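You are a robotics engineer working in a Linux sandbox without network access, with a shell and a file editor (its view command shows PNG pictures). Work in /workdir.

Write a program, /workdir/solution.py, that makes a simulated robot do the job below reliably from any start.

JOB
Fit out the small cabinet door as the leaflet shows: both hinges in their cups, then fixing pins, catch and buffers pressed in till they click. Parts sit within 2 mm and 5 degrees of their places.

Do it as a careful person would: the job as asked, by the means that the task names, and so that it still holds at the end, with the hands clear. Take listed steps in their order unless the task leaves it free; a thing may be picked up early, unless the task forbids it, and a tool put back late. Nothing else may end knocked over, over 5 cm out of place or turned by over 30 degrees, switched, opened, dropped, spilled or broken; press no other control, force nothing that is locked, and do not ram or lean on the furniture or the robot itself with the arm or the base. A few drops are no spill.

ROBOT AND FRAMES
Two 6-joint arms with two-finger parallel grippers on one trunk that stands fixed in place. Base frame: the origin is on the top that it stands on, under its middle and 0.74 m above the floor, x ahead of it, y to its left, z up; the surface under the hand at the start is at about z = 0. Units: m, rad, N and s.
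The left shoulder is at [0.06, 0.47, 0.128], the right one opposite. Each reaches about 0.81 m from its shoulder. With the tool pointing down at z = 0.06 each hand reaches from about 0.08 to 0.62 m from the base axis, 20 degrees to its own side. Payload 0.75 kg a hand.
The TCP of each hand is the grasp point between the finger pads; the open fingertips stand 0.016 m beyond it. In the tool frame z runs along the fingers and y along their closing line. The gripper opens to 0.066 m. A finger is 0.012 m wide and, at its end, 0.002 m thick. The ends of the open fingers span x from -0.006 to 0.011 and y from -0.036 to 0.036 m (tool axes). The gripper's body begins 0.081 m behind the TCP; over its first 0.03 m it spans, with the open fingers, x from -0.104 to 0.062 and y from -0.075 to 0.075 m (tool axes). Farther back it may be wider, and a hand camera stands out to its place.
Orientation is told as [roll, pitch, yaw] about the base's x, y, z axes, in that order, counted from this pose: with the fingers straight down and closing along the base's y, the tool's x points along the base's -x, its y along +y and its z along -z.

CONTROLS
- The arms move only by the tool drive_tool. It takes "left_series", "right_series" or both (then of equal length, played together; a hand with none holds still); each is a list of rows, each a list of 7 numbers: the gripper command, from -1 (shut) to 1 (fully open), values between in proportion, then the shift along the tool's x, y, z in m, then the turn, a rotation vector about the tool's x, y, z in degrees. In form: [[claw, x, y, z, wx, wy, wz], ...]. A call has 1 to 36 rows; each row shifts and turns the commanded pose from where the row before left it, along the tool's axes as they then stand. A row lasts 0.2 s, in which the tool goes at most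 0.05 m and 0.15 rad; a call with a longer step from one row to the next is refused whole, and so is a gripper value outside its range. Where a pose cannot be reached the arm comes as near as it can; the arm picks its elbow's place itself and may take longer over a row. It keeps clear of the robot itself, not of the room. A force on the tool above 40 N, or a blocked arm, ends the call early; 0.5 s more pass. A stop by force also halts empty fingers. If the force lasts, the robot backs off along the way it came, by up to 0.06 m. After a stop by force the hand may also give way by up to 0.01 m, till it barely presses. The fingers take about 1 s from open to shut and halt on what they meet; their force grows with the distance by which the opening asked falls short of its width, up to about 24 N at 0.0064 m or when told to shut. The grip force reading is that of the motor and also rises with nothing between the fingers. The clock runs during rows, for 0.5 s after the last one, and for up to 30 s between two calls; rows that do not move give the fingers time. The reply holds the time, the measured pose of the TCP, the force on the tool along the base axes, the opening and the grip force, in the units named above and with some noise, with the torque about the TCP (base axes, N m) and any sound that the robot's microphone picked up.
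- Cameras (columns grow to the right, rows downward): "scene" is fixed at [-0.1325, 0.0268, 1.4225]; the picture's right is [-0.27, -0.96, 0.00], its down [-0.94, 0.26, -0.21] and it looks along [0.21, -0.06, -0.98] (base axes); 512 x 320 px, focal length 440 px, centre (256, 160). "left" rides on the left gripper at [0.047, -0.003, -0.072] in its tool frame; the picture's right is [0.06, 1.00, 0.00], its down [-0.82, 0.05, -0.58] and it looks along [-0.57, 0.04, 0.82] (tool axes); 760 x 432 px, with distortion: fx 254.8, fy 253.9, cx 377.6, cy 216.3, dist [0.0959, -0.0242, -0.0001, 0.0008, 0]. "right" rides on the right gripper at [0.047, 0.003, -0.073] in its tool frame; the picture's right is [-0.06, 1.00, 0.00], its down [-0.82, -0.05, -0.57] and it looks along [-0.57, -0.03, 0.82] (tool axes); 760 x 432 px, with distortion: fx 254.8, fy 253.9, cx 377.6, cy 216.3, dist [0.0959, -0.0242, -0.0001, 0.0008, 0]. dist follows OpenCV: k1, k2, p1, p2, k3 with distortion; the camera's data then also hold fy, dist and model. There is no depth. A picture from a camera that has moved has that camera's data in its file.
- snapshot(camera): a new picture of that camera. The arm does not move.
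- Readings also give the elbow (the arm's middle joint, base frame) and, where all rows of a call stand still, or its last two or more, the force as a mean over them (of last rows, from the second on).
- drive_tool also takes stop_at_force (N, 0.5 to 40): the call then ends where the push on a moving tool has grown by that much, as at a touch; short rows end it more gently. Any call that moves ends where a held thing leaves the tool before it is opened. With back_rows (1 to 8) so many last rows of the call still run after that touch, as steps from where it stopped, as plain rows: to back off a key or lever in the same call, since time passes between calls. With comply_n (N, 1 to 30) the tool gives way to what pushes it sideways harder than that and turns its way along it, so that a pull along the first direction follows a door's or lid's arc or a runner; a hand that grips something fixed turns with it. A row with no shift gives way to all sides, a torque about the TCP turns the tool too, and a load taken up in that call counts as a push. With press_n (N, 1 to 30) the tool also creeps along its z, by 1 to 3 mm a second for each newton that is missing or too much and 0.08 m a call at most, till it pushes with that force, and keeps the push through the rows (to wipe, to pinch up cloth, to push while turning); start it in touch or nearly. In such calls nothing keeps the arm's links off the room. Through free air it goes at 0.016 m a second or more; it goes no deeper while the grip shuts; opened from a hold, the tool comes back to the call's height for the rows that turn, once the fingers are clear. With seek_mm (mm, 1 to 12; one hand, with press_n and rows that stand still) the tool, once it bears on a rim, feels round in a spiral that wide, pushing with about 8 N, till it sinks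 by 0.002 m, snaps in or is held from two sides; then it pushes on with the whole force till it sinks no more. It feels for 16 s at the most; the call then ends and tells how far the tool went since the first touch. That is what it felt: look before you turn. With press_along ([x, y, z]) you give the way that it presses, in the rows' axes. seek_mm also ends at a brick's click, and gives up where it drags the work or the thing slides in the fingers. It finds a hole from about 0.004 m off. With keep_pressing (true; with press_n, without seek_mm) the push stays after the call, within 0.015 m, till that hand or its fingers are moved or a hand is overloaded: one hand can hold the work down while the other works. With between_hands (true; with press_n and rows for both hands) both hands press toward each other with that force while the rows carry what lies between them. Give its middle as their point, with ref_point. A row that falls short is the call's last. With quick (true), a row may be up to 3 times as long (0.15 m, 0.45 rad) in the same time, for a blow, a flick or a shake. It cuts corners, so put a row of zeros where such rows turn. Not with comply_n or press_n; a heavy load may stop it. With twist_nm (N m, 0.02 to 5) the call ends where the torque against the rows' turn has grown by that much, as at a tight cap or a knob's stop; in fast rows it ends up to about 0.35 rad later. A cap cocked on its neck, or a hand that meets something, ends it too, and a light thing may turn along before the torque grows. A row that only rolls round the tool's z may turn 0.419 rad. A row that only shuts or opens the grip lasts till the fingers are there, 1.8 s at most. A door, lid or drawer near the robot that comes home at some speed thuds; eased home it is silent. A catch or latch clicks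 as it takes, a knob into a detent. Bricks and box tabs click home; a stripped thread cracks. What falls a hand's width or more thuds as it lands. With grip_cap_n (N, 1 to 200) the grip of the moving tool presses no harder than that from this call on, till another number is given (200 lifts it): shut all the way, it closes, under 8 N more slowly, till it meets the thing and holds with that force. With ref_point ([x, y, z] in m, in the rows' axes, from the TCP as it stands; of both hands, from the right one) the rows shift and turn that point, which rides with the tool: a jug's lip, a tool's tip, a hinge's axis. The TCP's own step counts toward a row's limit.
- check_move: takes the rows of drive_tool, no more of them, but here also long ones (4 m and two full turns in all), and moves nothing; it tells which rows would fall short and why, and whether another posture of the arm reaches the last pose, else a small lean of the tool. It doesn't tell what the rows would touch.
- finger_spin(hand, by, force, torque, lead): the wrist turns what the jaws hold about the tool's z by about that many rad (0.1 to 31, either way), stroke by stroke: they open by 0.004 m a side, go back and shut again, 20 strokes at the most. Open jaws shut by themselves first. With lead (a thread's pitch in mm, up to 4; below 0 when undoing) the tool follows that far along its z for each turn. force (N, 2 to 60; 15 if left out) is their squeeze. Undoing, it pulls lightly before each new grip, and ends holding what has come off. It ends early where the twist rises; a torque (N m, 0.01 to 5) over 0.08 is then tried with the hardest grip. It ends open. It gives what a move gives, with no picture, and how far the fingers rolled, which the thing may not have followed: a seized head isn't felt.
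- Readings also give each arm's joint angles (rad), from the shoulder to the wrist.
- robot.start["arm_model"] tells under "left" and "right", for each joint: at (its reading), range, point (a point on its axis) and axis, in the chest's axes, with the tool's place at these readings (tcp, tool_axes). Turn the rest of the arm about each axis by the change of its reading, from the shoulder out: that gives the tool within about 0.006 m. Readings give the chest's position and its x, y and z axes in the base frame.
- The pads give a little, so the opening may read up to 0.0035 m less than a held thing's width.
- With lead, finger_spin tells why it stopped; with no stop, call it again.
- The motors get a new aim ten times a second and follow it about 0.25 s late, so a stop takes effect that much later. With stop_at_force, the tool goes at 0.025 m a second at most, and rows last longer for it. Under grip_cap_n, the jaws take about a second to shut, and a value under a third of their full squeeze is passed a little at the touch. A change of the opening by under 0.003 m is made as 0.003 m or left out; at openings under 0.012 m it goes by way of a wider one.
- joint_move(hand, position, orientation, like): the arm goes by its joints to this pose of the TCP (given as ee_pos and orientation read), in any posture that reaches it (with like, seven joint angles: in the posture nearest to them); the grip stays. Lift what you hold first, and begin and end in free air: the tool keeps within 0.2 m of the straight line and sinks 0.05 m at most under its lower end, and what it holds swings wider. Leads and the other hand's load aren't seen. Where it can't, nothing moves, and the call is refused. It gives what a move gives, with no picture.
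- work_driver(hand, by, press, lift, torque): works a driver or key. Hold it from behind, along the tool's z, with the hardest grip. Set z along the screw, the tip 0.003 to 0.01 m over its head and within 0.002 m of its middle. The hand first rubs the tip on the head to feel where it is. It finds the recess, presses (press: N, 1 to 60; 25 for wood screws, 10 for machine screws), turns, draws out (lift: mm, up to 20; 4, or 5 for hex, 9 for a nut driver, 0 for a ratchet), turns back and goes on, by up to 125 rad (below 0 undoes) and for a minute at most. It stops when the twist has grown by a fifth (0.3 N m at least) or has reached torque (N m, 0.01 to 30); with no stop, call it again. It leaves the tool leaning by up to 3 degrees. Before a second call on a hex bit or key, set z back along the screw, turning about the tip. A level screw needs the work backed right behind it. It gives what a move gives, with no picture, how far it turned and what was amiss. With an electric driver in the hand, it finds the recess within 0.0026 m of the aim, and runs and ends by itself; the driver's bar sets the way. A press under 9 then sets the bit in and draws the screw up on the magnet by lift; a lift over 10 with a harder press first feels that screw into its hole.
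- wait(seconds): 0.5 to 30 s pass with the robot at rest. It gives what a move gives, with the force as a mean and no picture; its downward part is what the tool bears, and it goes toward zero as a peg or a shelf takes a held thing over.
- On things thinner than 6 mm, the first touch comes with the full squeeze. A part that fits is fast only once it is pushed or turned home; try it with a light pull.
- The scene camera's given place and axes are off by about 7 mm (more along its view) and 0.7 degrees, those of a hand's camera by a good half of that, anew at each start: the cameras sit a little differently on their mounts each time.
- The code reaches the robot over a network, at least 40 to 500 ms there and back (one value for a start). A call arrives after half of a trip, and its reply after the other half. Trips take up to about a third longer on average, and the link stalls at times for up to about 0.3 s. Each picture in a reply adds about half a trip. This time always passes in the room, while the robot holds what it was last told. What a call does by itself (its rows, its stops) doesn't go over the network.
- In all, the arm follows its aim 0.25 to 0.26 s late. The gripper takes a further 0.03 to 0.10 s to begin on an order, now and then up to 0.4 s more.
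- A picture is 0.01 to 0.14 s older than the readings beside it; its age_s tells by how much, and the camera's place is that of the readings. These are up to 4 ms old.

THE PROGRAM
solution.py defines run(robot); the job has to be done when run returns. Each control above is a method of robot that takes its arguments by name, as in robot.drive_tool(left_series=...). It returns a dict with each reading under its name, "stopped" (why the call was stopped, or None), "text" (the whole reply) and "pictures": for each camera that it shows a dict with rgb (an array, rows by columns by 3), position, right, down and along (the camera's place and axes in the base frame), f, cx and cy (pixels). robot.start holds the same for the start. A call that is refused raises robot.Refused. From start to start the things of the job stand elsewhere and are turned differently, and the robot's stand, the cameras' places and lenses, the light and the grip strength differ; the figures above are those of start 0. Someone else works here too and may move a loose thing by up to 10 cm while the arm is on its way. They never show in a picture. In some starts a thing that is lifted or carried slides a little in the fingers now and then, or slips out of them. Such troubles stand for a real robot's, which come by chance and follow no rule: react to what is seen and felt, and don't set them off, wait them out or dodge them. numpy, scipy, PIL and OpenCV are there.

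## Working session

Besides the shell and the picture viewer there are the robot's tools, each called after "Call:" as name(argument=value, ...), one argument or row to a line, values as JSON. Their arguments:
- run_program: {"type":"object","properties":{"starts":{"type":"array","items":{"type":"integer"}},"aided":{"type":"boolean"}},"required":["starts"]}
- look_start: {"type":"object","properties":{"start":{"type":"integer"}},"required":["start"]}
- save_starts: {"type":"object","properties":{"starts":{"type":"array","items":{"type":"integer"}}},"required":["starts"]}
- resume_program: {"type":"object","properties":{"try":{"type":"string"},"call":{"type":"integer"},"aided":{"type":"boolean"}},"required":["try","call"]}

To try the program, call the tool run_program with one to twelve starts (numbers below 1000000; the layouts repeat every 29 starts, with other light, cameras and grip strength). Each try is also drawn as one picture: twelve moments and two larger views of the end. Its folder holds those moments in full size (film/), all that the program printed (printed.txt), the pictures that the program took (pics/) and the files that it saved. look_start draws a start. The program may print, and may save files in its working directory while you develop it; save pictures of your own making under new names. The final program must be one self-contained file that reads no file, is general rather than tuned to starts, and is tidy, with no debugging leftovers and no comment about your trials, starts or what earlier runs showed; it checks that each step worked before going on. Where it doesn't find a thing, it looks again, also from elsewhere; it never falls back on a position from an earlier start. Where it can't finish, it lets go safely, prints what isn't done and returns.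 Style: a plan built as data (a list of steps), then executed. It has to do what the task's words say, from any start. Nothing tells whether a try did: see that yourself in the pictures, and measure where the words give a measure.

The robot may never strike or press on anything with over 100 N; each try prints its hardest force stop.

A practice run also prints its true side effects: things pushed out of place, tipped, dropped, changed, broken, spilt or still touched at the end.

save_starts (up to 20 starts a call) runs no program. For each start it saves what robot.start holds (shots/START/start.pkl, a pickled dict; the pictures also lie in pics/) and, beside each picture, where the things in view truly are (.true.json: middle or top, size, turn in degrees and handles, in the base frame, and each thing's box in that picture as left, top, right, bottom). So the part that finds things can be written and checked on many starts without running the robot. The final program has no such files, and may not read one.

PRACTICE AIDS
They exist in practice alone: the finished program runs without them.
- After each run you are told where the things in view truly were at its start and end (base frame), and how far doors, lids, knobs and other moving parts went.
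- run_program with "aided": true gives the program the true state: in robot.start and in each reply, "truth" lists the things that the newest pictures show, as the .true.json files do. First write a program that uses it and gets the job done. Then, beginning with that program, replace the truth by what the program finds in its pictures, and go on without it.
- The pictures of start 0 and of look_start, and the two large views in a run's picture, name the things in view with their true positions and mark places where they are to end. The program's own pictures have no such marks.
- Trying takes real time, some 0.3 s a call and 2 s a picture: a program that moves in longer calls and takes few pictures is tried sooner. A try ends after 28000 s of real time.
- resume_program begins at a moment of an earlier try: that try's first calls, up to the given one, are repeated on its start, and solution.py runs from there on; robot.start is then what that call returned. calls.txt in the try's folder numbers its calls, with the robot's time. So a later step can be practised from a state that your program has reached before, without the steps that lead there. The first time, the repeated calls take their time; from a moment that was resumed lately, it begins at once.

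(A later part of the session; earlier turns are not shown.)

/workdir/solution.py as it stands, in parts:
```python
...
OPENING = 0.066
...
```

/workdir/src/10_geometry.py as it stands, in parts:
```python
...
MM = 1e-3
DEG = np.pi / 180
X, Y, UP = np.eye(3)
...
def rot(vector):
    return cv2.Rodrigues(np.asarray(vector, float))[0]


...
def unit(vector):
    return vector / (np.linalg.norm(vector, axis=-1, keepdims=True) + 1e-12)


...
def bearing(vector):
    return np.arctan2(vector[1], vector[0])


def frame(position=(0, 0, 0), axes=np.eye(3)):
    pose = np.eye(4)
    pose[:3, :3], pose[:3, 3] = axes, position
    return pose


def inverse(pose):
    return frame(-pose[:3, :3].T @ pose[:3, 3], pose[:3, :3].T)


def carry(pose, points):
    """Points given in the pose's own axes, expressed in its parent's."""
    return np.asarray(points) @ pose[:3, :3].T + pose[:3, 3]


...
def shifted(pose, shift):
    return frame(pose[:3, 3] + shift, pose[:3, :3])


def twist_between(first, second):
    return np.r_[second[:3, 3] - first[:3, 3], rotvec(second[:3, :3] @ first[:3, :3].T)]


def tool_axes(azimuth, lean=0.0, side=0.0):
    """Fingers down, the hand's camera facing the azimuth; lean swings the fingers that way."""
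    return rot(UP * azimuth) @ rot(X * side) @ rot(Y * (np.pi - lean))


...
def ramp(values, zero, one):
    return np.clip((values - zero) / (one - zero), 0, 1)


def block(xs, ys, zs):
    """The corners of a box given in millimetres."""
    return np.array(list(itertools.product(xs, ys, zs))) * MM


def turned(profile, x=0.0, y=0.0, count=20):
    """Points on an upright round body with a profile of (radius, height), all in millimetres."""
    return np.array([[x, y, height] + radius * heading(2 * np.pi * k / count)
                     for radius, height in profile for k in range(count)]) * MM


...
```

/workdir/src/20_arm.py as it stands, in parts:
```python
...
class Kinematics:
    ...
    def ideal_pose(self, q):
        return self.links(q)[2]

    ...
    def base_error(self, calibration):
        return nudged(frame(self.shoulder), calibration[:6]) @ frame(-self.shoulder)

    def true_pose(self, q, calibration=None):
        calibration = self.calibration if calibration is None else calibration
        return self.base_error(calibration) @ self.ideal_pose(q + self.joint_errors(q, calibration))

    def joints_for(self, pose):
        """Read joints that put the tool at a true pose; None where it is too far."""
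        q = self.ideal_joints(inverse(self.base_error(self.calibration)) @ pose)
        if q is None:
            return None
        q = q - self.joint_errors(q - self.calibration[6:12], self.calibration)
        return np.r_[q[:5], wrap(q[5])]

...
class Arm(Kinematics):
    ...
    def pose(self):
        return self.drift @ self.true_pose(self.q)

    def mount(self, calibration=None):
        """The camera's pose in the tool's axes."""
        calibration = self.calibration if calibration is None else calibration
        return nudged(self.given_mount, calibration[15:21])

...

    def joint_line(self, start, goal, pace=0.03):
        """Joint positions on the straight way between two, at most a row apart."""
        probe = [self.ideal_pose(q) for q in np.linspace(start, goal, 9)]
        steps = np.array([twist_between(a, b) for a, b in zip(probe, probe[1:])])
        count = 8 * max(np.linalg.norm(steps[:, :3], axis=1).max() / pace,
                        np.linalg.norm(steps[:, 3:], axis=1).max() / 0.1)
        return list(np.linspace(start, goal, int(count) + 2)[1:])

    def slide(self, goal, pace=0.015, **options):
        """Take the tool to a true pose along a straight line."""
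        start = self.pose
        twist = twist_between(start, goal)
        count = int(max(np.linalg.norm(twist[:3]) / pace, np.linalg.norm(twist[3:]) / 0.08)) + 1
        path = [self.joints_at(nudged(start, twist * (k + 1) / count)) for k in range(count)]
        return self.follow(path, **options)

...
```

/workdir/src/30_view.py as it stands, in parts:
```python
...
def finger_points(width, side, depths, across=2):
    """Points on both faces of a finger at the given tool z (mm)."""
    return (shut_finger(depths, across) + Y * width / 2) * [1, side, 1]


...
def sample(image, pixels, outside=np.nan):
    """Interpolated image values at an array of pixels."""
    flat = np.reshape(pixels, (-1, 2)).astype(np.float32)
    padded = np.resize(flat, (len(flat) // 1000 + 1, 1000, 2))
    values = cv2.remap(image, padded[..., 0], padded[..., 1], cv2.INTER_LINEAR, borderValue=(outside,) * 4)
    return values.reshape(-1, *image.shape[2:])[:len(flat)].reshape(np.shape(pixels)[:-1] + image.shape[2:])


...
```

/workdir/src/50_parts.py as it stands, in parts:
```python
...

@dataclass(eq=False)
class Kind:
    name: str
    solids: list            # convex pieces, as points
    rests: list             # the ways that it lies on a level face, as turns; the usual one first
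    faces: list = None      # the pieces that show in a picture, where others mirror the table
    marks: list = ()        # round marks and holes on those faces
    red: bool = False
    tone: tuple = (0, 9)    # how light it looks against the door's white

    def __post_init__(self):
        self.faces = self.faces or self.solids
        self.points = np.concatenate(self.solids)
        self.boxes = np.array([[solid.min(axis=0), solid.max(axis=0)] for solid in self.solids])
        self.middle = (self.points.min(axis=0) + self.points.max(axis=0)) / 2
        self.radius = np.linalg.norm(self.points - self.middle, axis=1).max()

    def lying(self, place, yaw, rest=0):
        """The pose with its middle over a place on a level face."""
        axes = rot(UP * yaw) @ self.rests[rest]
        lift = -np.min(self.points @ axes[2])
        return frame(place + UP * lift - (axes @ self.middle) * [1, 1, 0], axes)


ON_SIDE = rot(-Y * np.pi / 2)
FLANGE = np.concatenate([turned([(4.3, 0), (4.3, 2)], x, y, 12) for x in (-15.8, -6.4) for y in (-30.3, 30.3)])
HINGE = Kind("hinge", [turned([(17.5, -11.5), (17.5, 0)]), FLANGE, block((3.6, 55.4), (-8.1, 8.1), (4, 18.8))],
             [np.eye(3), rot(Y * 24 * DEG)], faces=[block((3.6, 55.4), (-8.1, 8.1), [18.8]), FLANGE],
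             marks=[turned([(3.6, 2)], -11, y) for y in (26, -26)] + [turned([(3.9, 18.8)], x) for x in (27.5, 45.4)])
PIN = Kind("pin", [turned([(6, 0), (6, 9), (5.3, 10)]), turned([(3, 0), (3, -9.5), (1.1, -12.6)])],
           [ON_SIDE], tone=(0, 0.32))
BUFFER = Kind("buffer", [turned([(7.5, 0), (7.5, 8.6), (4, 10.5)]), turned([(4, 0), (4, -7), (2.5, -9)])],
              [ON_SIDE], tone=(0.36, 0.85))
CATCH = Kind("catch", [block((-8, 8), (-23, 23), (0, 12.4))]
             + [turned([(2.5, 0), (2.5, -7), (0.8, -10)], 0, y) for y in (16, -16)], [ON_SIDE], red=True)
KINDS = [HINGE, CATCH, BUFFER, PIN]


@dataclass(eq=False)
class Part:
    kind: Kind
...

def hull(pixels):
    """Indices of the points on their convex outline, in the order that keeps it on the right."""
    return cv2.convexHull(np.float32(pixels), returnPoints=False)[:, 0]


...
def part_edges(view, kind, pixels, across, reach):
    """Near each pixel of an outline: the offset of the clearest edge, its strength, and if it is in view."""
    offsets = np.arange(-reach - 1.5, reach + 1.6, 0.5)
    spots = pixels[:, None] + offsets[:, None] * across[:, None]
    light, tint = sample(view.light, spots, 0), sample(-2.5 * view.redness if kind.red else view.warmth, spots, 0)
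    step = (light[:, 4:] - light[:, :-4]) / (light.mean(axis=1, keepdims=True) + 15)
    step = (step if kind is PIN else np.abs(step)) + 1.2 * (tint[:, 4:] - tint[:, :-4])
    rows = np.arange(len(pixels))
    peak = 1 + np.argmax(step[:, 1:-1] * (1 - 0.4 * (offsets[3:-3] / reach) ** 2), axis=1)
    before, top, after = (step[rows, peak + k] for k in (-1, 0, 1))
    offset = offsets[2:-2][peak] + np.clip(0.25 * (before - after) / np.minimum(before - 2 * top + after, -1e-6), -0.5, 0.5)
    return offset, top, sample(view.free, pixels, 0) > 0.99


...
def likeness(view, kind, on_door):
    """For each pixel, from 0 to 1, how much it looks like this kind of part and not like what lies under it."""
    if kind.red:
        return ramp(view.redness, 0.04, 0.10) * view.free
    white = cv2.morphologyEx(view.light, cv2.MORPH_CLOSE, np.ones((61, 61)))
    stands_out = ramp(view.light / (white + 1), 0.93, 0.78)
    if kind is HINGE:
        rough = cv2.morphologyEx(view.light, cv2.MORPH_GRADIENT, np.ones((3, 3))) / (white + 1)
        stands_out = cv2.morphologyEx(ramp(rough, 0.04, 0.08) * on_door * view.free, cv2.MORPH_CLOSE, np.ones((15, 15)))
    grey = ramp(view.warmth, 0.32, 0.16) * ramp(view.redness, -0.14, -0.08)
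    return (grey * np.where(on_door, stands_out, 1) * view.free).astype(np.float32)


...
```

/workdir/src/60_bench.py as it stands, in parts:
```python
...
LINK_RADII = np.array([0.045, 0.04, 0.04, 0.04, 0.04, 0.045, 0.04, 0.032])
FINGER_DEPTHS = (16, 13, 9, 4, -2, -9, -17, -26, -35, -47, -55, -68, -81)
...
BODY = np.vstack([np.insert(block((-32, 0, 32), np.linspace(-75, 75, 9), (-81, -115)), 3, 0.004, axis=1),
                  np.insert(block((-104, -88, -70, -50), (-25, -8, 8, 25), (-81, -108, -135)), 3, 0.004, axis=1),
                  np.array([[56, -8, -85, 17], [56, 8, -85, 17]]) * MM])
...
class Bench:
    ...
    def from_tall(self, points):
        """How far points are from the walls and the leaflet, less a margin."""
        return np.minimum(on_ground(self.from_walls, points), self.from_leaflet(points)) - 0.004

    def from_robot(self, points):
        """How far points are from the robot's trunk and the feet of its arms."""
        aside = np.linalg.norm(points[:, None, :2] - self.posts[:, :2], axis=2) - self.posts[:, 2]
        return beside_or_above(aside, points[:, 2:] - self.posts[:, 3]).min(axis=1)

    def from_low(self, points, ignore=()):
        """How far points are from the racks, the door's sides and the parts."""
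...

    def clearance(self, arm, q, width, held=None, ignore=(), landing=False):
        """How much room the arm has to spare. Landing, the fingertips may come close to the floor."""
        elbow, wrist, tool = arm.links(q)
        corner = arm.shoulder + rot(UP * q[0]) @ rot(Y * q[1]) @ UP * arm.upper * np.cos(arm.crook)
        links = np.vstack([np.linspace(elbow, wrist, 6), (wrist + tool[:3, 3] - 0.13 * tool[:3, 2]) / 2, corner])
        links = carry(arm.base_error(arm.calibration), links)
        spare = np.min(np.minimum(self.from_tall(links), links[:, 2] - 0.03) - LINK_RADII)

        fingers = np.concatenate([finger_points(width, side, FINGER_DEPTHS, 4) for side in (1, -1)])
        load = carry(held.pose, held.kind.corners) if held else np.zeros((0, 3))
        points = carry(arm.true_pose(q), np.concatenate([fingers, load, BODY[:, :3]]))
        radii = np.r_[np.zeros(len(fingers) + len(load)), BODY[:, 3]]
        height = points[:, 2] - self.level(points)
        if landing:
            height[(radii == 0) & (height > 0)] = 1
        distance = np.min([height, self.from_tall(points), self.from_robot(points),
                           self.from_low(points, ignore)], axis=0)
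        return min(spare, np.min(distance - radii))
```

```bash
cd /workdir; python3 - <<'E'
p='src/60_bench.py'; s=open(p).read()
i=s.index("    def clearance(self")
s=s[:i]+'''    def clearance(self, arm, q, width, held=None, ignore=()):
        """How much room the arm has to spare; its fingertips may come close to the face under them."""
        elbow, wrist, tool = arm.links(q)
        corner = arm.shoulder + rot(UP * q[0]) @ rot(Y * q[1]) @ UP * arm.upper * np.cos(arm.crook)
        links = np.vstack([np.linspace(elbow, wrist, 6), (wrist + tool[:3, 3] - 0.13 * tool[:3, 2]) / 2, corner])
        links = carry(arm.base_error(arm.calibration), links)
        spare = np.min(np.minimum(self.from_tall(links), links[:, 2] - 0.03) - LINK_RADII)

        fingers = np.concatenate([finger_points(width, side, FINGER_DEPTHS, 4) for side in (1, -1)])
        load = carry(held.pose, held.kind.corners) if held else np.zeros((0, 3))
        points = carry(arm.true_pose(q), np.concatenate([fingers, load, BODY[:, :3]]))
        points[:len(fingers), 2] += 0.004 * (fingers[:, 2] > 0.008)
        distance = np.min([points[:, 2] - self.level(points), self.from_tall(points), self.from_robot(points),
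                           self.from_low(points, ignore)], axis=0)
        return min(spare, np.min(distance - np.r_[np.zeros(len(fingers) + len(load)), BODY[:, 3]]))
'''
open(p,'w').write(s)

p='src/50_parts.py'; s=open(p).read()
i=s.index("@dataclass(eq=False)\nclass Kind"); j=s.index("def hull(pixels)")
s=s[:i]+'''@dataclass(eq=False)
class Grip:
    """Where the fingers can close on a part, in millimetres, and how well it holds there."""
    centre: tuple
    axis: np.ndarray
    width: float
    merit: float = 1.0


@dataclass(eq=False)
class Kind:
    name: str
    solids: list            # convex pieces, as points
    rests: list             # the ways that it lies on a level face, as turns; the usual one first
    grips: list             # the first one is the one that it is fitted with
    leans: tuple            # the hand's lean in degrees when it takes the part to fit it
    symmetry: int = 1       # in how many turns about its z it looks the same
    faces: list = None      # the pieces that show in a picture, where others mirror the table
    marks: list = ()        # round marks and holes on those faces
    colour: str = "grey"
    tone: tuple = (0, 9)    # how light it looks against the door's white

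    def __post_init__(self):
        self.faces = self.faces or self.solids
        self.points = np.concatenate(self.solids)
        self.boxes = np.array([[solid.min(axis=0), solid.max(axis=0)] for solid in self.solids])
        self.corners = np.concatenate([block(*box.T / MM) for box in self.boxes])
        self.middle = (self.points.min(axis=0) + self.points.max(axis=0)) / 2
        self.radius = np.linalg.norm(self.points - self.middle, axis=1).max()
        self.depth, self.top = -self.points[:, 2].min(), self.points[:, 2].max()

    def lying(self, place, yaw, rest=0):
        """The pose with its middle over a place on a level face."""
        axes = rot(UP * yaw) @ self.rests[rest]
        lift = -np.min(self.points @ axes[2])
        return frame(place + UP * lift - (axes @ self.middle) * [1, 1, 0], axes)

    def righted(self, pose):
        """Of the poses that look the same, the one whose x points most nearly up."""
        step = 2 * np.pi / self.symmetry
        return pose @ frame(axes=rot(UP * step * np.round(bearing(pose[2]) / step)))


ON_SIDE = rot(-Y * np.pi / 2)
FLANGE = np.concatenate([turned([(4.3, 0), (4.3, 2)], x, y, 12) for x in (-15.8, -6.4) for y in (-30.3, 30.3)])
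HINGE = Kind("hinge", [turned([(17.5, -11.5), (17.5, 0)]), FLANGE, block((3.6, 55.4), (-8.1, 8.1), (4, 18.8))],
             rests=[np.eye(3), rot(Y * 24 * DEG)],
             grips=[Grip((23, 0, 13), Y, 16.2), Grip((36, 0, 13), Y, 16.2, 0.6)], leans=(25, 33, 18, 40),
             faces=[block((3.6, 55.4), (-8.1, 8.1), [18.8]), FLANGE],
             marks=[turned([(3.6, 2)], -11, y) for y in (26, -26)] + [turned([(3.9, 18.8)], x) for x in (27.5, 45.4)])
PIN = Kind("pin", [turned([(6, 0), (6, 9), (5.3, 10)]), turned([(3, 0), (3, -9.5), (1.1, -12.6)])],
           rests=[ON_SIDE], grips=[Grip((0, 0, 6), Y, 12), Grip((0, 0, -1.3), UP, 22.6, 0.4)], leans=(52, 49),
           symmetry=360, colour="black", tone=(0, 0.32))
BUFFER = Kind("buffer", [turned([(7.5, 0), (7.5, 8.6), (4, 10.5)]), turned([(4, 0), (4, -7), (2.5, -9)])],
              rests=[ON_SIDE], grips=[Grip((0, 0, 5.5), Y, 15), Grip((0, 0, 0.75), UP, 19.5, 0.5)], leans=(52, 49),
              symmetry=360, tone=(0.36, 0.85))
CATCH = Kind("catch", [block((-8, 8), (-23, 23), (0, 12.4))]
             + [turned([(2.5, 0), (2.5, -7), (0.8, -10)], 0, y) for y in (16, -16)],
             rests=[ON_SIDE], grips=[Grip((0, 0, 7), Y, 46), Grip((0, 0, 6.2), UP, 12.4), Grip((0, 0, 6.2), X, 16)],
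             leans=(52, 49), symmetry=2, colour="red")
KINDS = [HINGE, CATCH, BUFFER, PIN]


@dataclass(eq=False)
class Part:
    kind: Kind
    pose: np.ndarray
    match: float = 0.0      # the share of its outline that the pictures bore out

    @property
    def place(self):
        return carry(self.pose, self.kind.middle)

    @property
    def bottom(self):
        return carry(self.pose, self.kind.points)[:, 2].min()


'''+s[j:]
s=s.replace("sample(-2.5 * view.redness if kind.red else view.warmth, spots, 0)","sample(-2.5 * view.redness if kind.colour == \"red\" else view.warmth, spots, 0)")
s=s.replace("(step if kind is PIN else np.abs(step))","(step if kind.colour == \"black\" else np.abs(step))")
s=s.replace("    if kind.red:\n","    if kind.colour == \"red\":\n")
open(p,'w').write(s)
E
cat > src/70_plan.py <<'E'


# ---------------------------------------------------------------- choosing poses and ways

HOVER = 0.022               # how far over its work the hand stops to look
RELEASE_GAP = 0.004
# Bends of the shoulder and the elbow that lift a way over what is under it, the smallest first.
DETOURS = sorted((np.array([0, shoulder, elbow, 0, 0, 0]) for shoulder in (0, -0.07, -0.15, -0.3, -0.5, 0.15)
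                  for elbow in (0, -0.08, -0.18, -0.35, -0.6, 0.2)), key=np.linalg.norm)


def ranked(options):
    """The options that have a score above zero in their first place, the best first."""
    return sorted((option for option in options if option[0] > 0), key=lambda option: -option[0])


def fingertip_height(tool, width):
    return min(carry(tool, finger_points(width, side, (16,)))[:, 2].min() for side in (1, -1))


@dataclass(eq=False)
class Hold:
    """One way for an arm to take a part."""
    arm: Arm
    grip: Grip
    flip: int
    lean: float
    gap: float

    @property
    def opening(self):
        return self.grip.width * MM + 2 * self.gap

    def tool(self, part):
        across = self.flip * part.pose[:3, :3] @ self.grip.axis
        down = unit(across[2] * across - UP)
        axes = np.c_[np.cross(across, down), across, down] @ rot(-Y * self.lean)
        contact = np.array([3 + 4 * self.lean, 0, 10]) * MM
        tool = frame(carry(part.pose, np.array(self.grip.centre) * MM) - axes @ contact, axes)
        return shifted(tool, UP * max(0, part.bottom + 0.0012 - fingertip_height(tool, self.opening)))

    def held(self, part):
        """The part in the tool's axes."""
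        return Part(part.kind, inverse(self.tool(part)) @ part.pose)


class Planner:
    """Lists what the arms can do on the bench, the easiest way first."""

    def __init__(self, bench, arms):
        self.bench, self.arms = bench, arms

    def ease(self, arm, tool, width, rise=0.0, ignore=(), room=0.006):
        """From 0 to 1, how freely the arm takes a pose, and the one that much over it."""
        joints = [arm.joints_for(shifted(tool, UP * height)) for height in {0.0, rise}]
        slack = ramp(min(map(arm.slack, joints)), 0.01, 0.15)
        return slack and np.sqrt(slack) * ramp(min(self.bench.clearance(arm, q, width, ignore=ignore)
                                                   for q in joints), 0.0005, room)

    def route(self, arm, goal, width, held=None):
        """The lowest way to some joint positions that keeps clear of things; None where there is none."""
        def room(q):
            return self.bench.clearance(arm, q, width, held) if arm.slack(q) > -0.04 else -1.0

        shares = np.linspace(0, 1, 2 * len(arm.joint_line(arm.q, goal)) + 6)
        line = arm.q + shares[:, None] * (goal - arm.q)
        arch = np.sin(np.pi * shares) ** 0.8
        ends = np.interp(shares, [0, 0.15, 0.85, 1], [min(room(arm.q), 0.012), 0.012, 0.012, min(room(goal), 0.012)])
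        for give, detour in itertools.product((0.002, 0.008), DETOURS):
            path = line + arch[:, None] * detour
            if all(room(path[k]) > ends[k] - give for k in np.argsort(-arch)):
                return arm.in_rows(path)
        return None

    def viewpoints(self, place, distance, arms, wish):
        """Tool poses that show a place from some distance; wish(arm, axes, ray) rates each from 0 to 1."""
        options = []
        for arm, azimuth, lean in itertools.product(arms, range(0, 360, 20), (12, 0, -12, -24, -36, -48, 25)):
            axes = tool_axes(bearing(place - arm.shoulder) + azimuth * DEG, lean * DEG)
            ray = axes @ rot(-Y * 12 * DEG) @ UP
            tool = frame(place - distance * ray - axes @ arm.mount()[:3, 3], axes)
            rating = wish(arm, axes, ray)
            options.append((rating and rating * self.ease(arm, tool, OPENING, room=0.015), arm, tool))
        return ranked(options)

    def pickings(self, part, holds):
        return ranked((hold.grip.merit * self.ease(hold.arm, hold.tool(part), hold.opening, HOVER), hold)
                      for hold in holds)

    def fetchings(self, part):
        """Ways to take a part in order to move it."""
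        level = [grip for grip in part.kind.grips if abs(part.pose[2, :3] @ grip.axis) < 0.6]
        holds = [Hold(arm, grip, flip, lean * DEG, gap * MM) for arm, grip, flip, lean, gap in itertools.product(
            self.arms, level, (1, -1), (0, 12, -12, 24, -24, 36, -34, 48), (6.5, 4, 2.5))]
        return ranked((score * np.cos(hold.lean) ** 2, hold) for score, hold in self.pickings(part, holds))

    def seatings(self, arm, held, seat, width, ignore=()):
        """Ways to bring a held part to its seat, each as the seat's pose turned to suit."""
        options = []
        for turn in np.arange(0, 360, max(15, 360 // held.kind.symmetry)) * DEG:
            goal = seat @ frame(axes=rot(UP * turn))
            tool = goal @ inverse(held.pose)
            tool = shifted(tool, UP * stop_height(tool, goal))
            options.append((self.ease(arm, tool, width + 2 * RELEASE_GAP, 0.03, ignore), goal))
        return ranked(options)

    def fitting_holds(self, part, seat):
        """The holds in which an arm can bring a part of this kind to a seat."""
        options = []
        for arm, (rank, lean) in itertools.product(self.arms, enumerate(part.kind.leans)):
            hold = Hold(arm, part.kind.grips[0], 1, lean * DEG, 0.0065)
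            ways = self.seatings(arm, hold.held(Part(part.kind, part.kind.lying(np.zeros(3), 0))), seat,
                                 hold.grip.width * MM, [part])
            options.append((ways[0][0] * 0.9 ** rank if ways else 0, hold))
        return ranked(options)

    def spots(self, part, holds):
        """Free poses on the door for a part to lie in, rated by how well one of the holds takes it there."""
        options = []
        for x, y in itertools.product((-0.01, -0.04, 0.015), (0, -0.055, 0.055)):
            lying = [Part(part.kind, self.bench.door @ part.kind.lying(np.array([x, y, 0]), yaw))
                     for yaw in np.arange(0, 360, 15) * DEG]
            scores = np.array([max((score * self.ease(hold.arm, hold.tool(spot), hold.opening, HOVER, [part])
                                    for score, hold in holds[:2]), default=0) for spot in lying])
            for spot, score in zip(lying, ndimage.minimum_filter1d(scores, 3, mode="wrap") + 0.3 * scores):
                room = self.bench.from_low(carry(spot.pose, spot.kind.corners), [part]).min()
                options.append(((score + 0.02) * ramp(room, 0.004, 0.02) * (1 - np.hypot(x, y)), spot.pose))
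        return ranked(options)

    def placings(self, arm, held, width, spots, ignore=()):
        """Ways to lay a held part down in one of the spots."""
        options = [(0, None)]
        for score, spot in spots:
            if score > 0.7 * max(option[0] for option in options):
                tool = spot @ inverse(held.pose)
                options.append((score * self.ease(arm, tool, width + 2 * RELEASE_GAP, HOVER, ignore), spot))
        return ranked(options)

    def pressings(self, top):
        """Tool poses with the shut fingertips on a point."""
        options = []
        for arm, azimuth, lean, side in itertools.product(self.arms, range(0, 360, 30), (0, 12, 24), (0, 12, -12, 24, -24)):
            axes = tool_axes(azimuth * DEG, lean * DEG, side * DEG)
            tool = frame(top - axes @ (np.array([3 + 4.5 * min(lean / 12, 1), 0, 16]) * MM), axes)
            upright = (-axes[2, 2]) ** 6 * (1 - 0.01 * lean)
            options.append((upright * self.ease(arm, shifted(tool, UP * 0.004), 0.0, 0.03), arm, tool))
        return ranked(options)


def stop_height(tool, seat):
    """How far short of its seat a part has to be let go, for the fingertips to stay off the face."""
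    return max(0.0, seat[2, 3] + 0.0012 - fingertip_height(tool, 0.02))
E
python3 - <<'E'
p='/workdir/src/20_arm.py'; s=open(p).read()
i=s.index("    def joint_line(self"); j=s.index("    def slide(self")
s=s[:i]+'''    def in_rows(self, path):
        """A way through joint positions, in steps that each suit one row."""
        poses = [self.ideal_pose(q) for q in path]
        steps = np.array([twist_between(a, b) for a, b in itertools.pairwise(poses)])
        sizes = np.maximum(np.linalg.norm(steps[:, :3], axis=1) / 0.03, np.linalg.norm(steps[:, 3:], axis=1) / 0.1)
        marks = np.r_[0, np.cumsum(sizes + 1e-6)]
        at = np.linspace(0, marks[-1], int(marks[-1]) + 2)[1:]
        return list(np.stack([np.interp(at, marks, column) for column in np.transpose(path)], -1))

    def joint_line(self, start, goal):
        return self.in_rows(np.linspace(start, goal, 12))

'''+s[j:]
open(p,'w').write(s)
E
```

```text
(no output)
```

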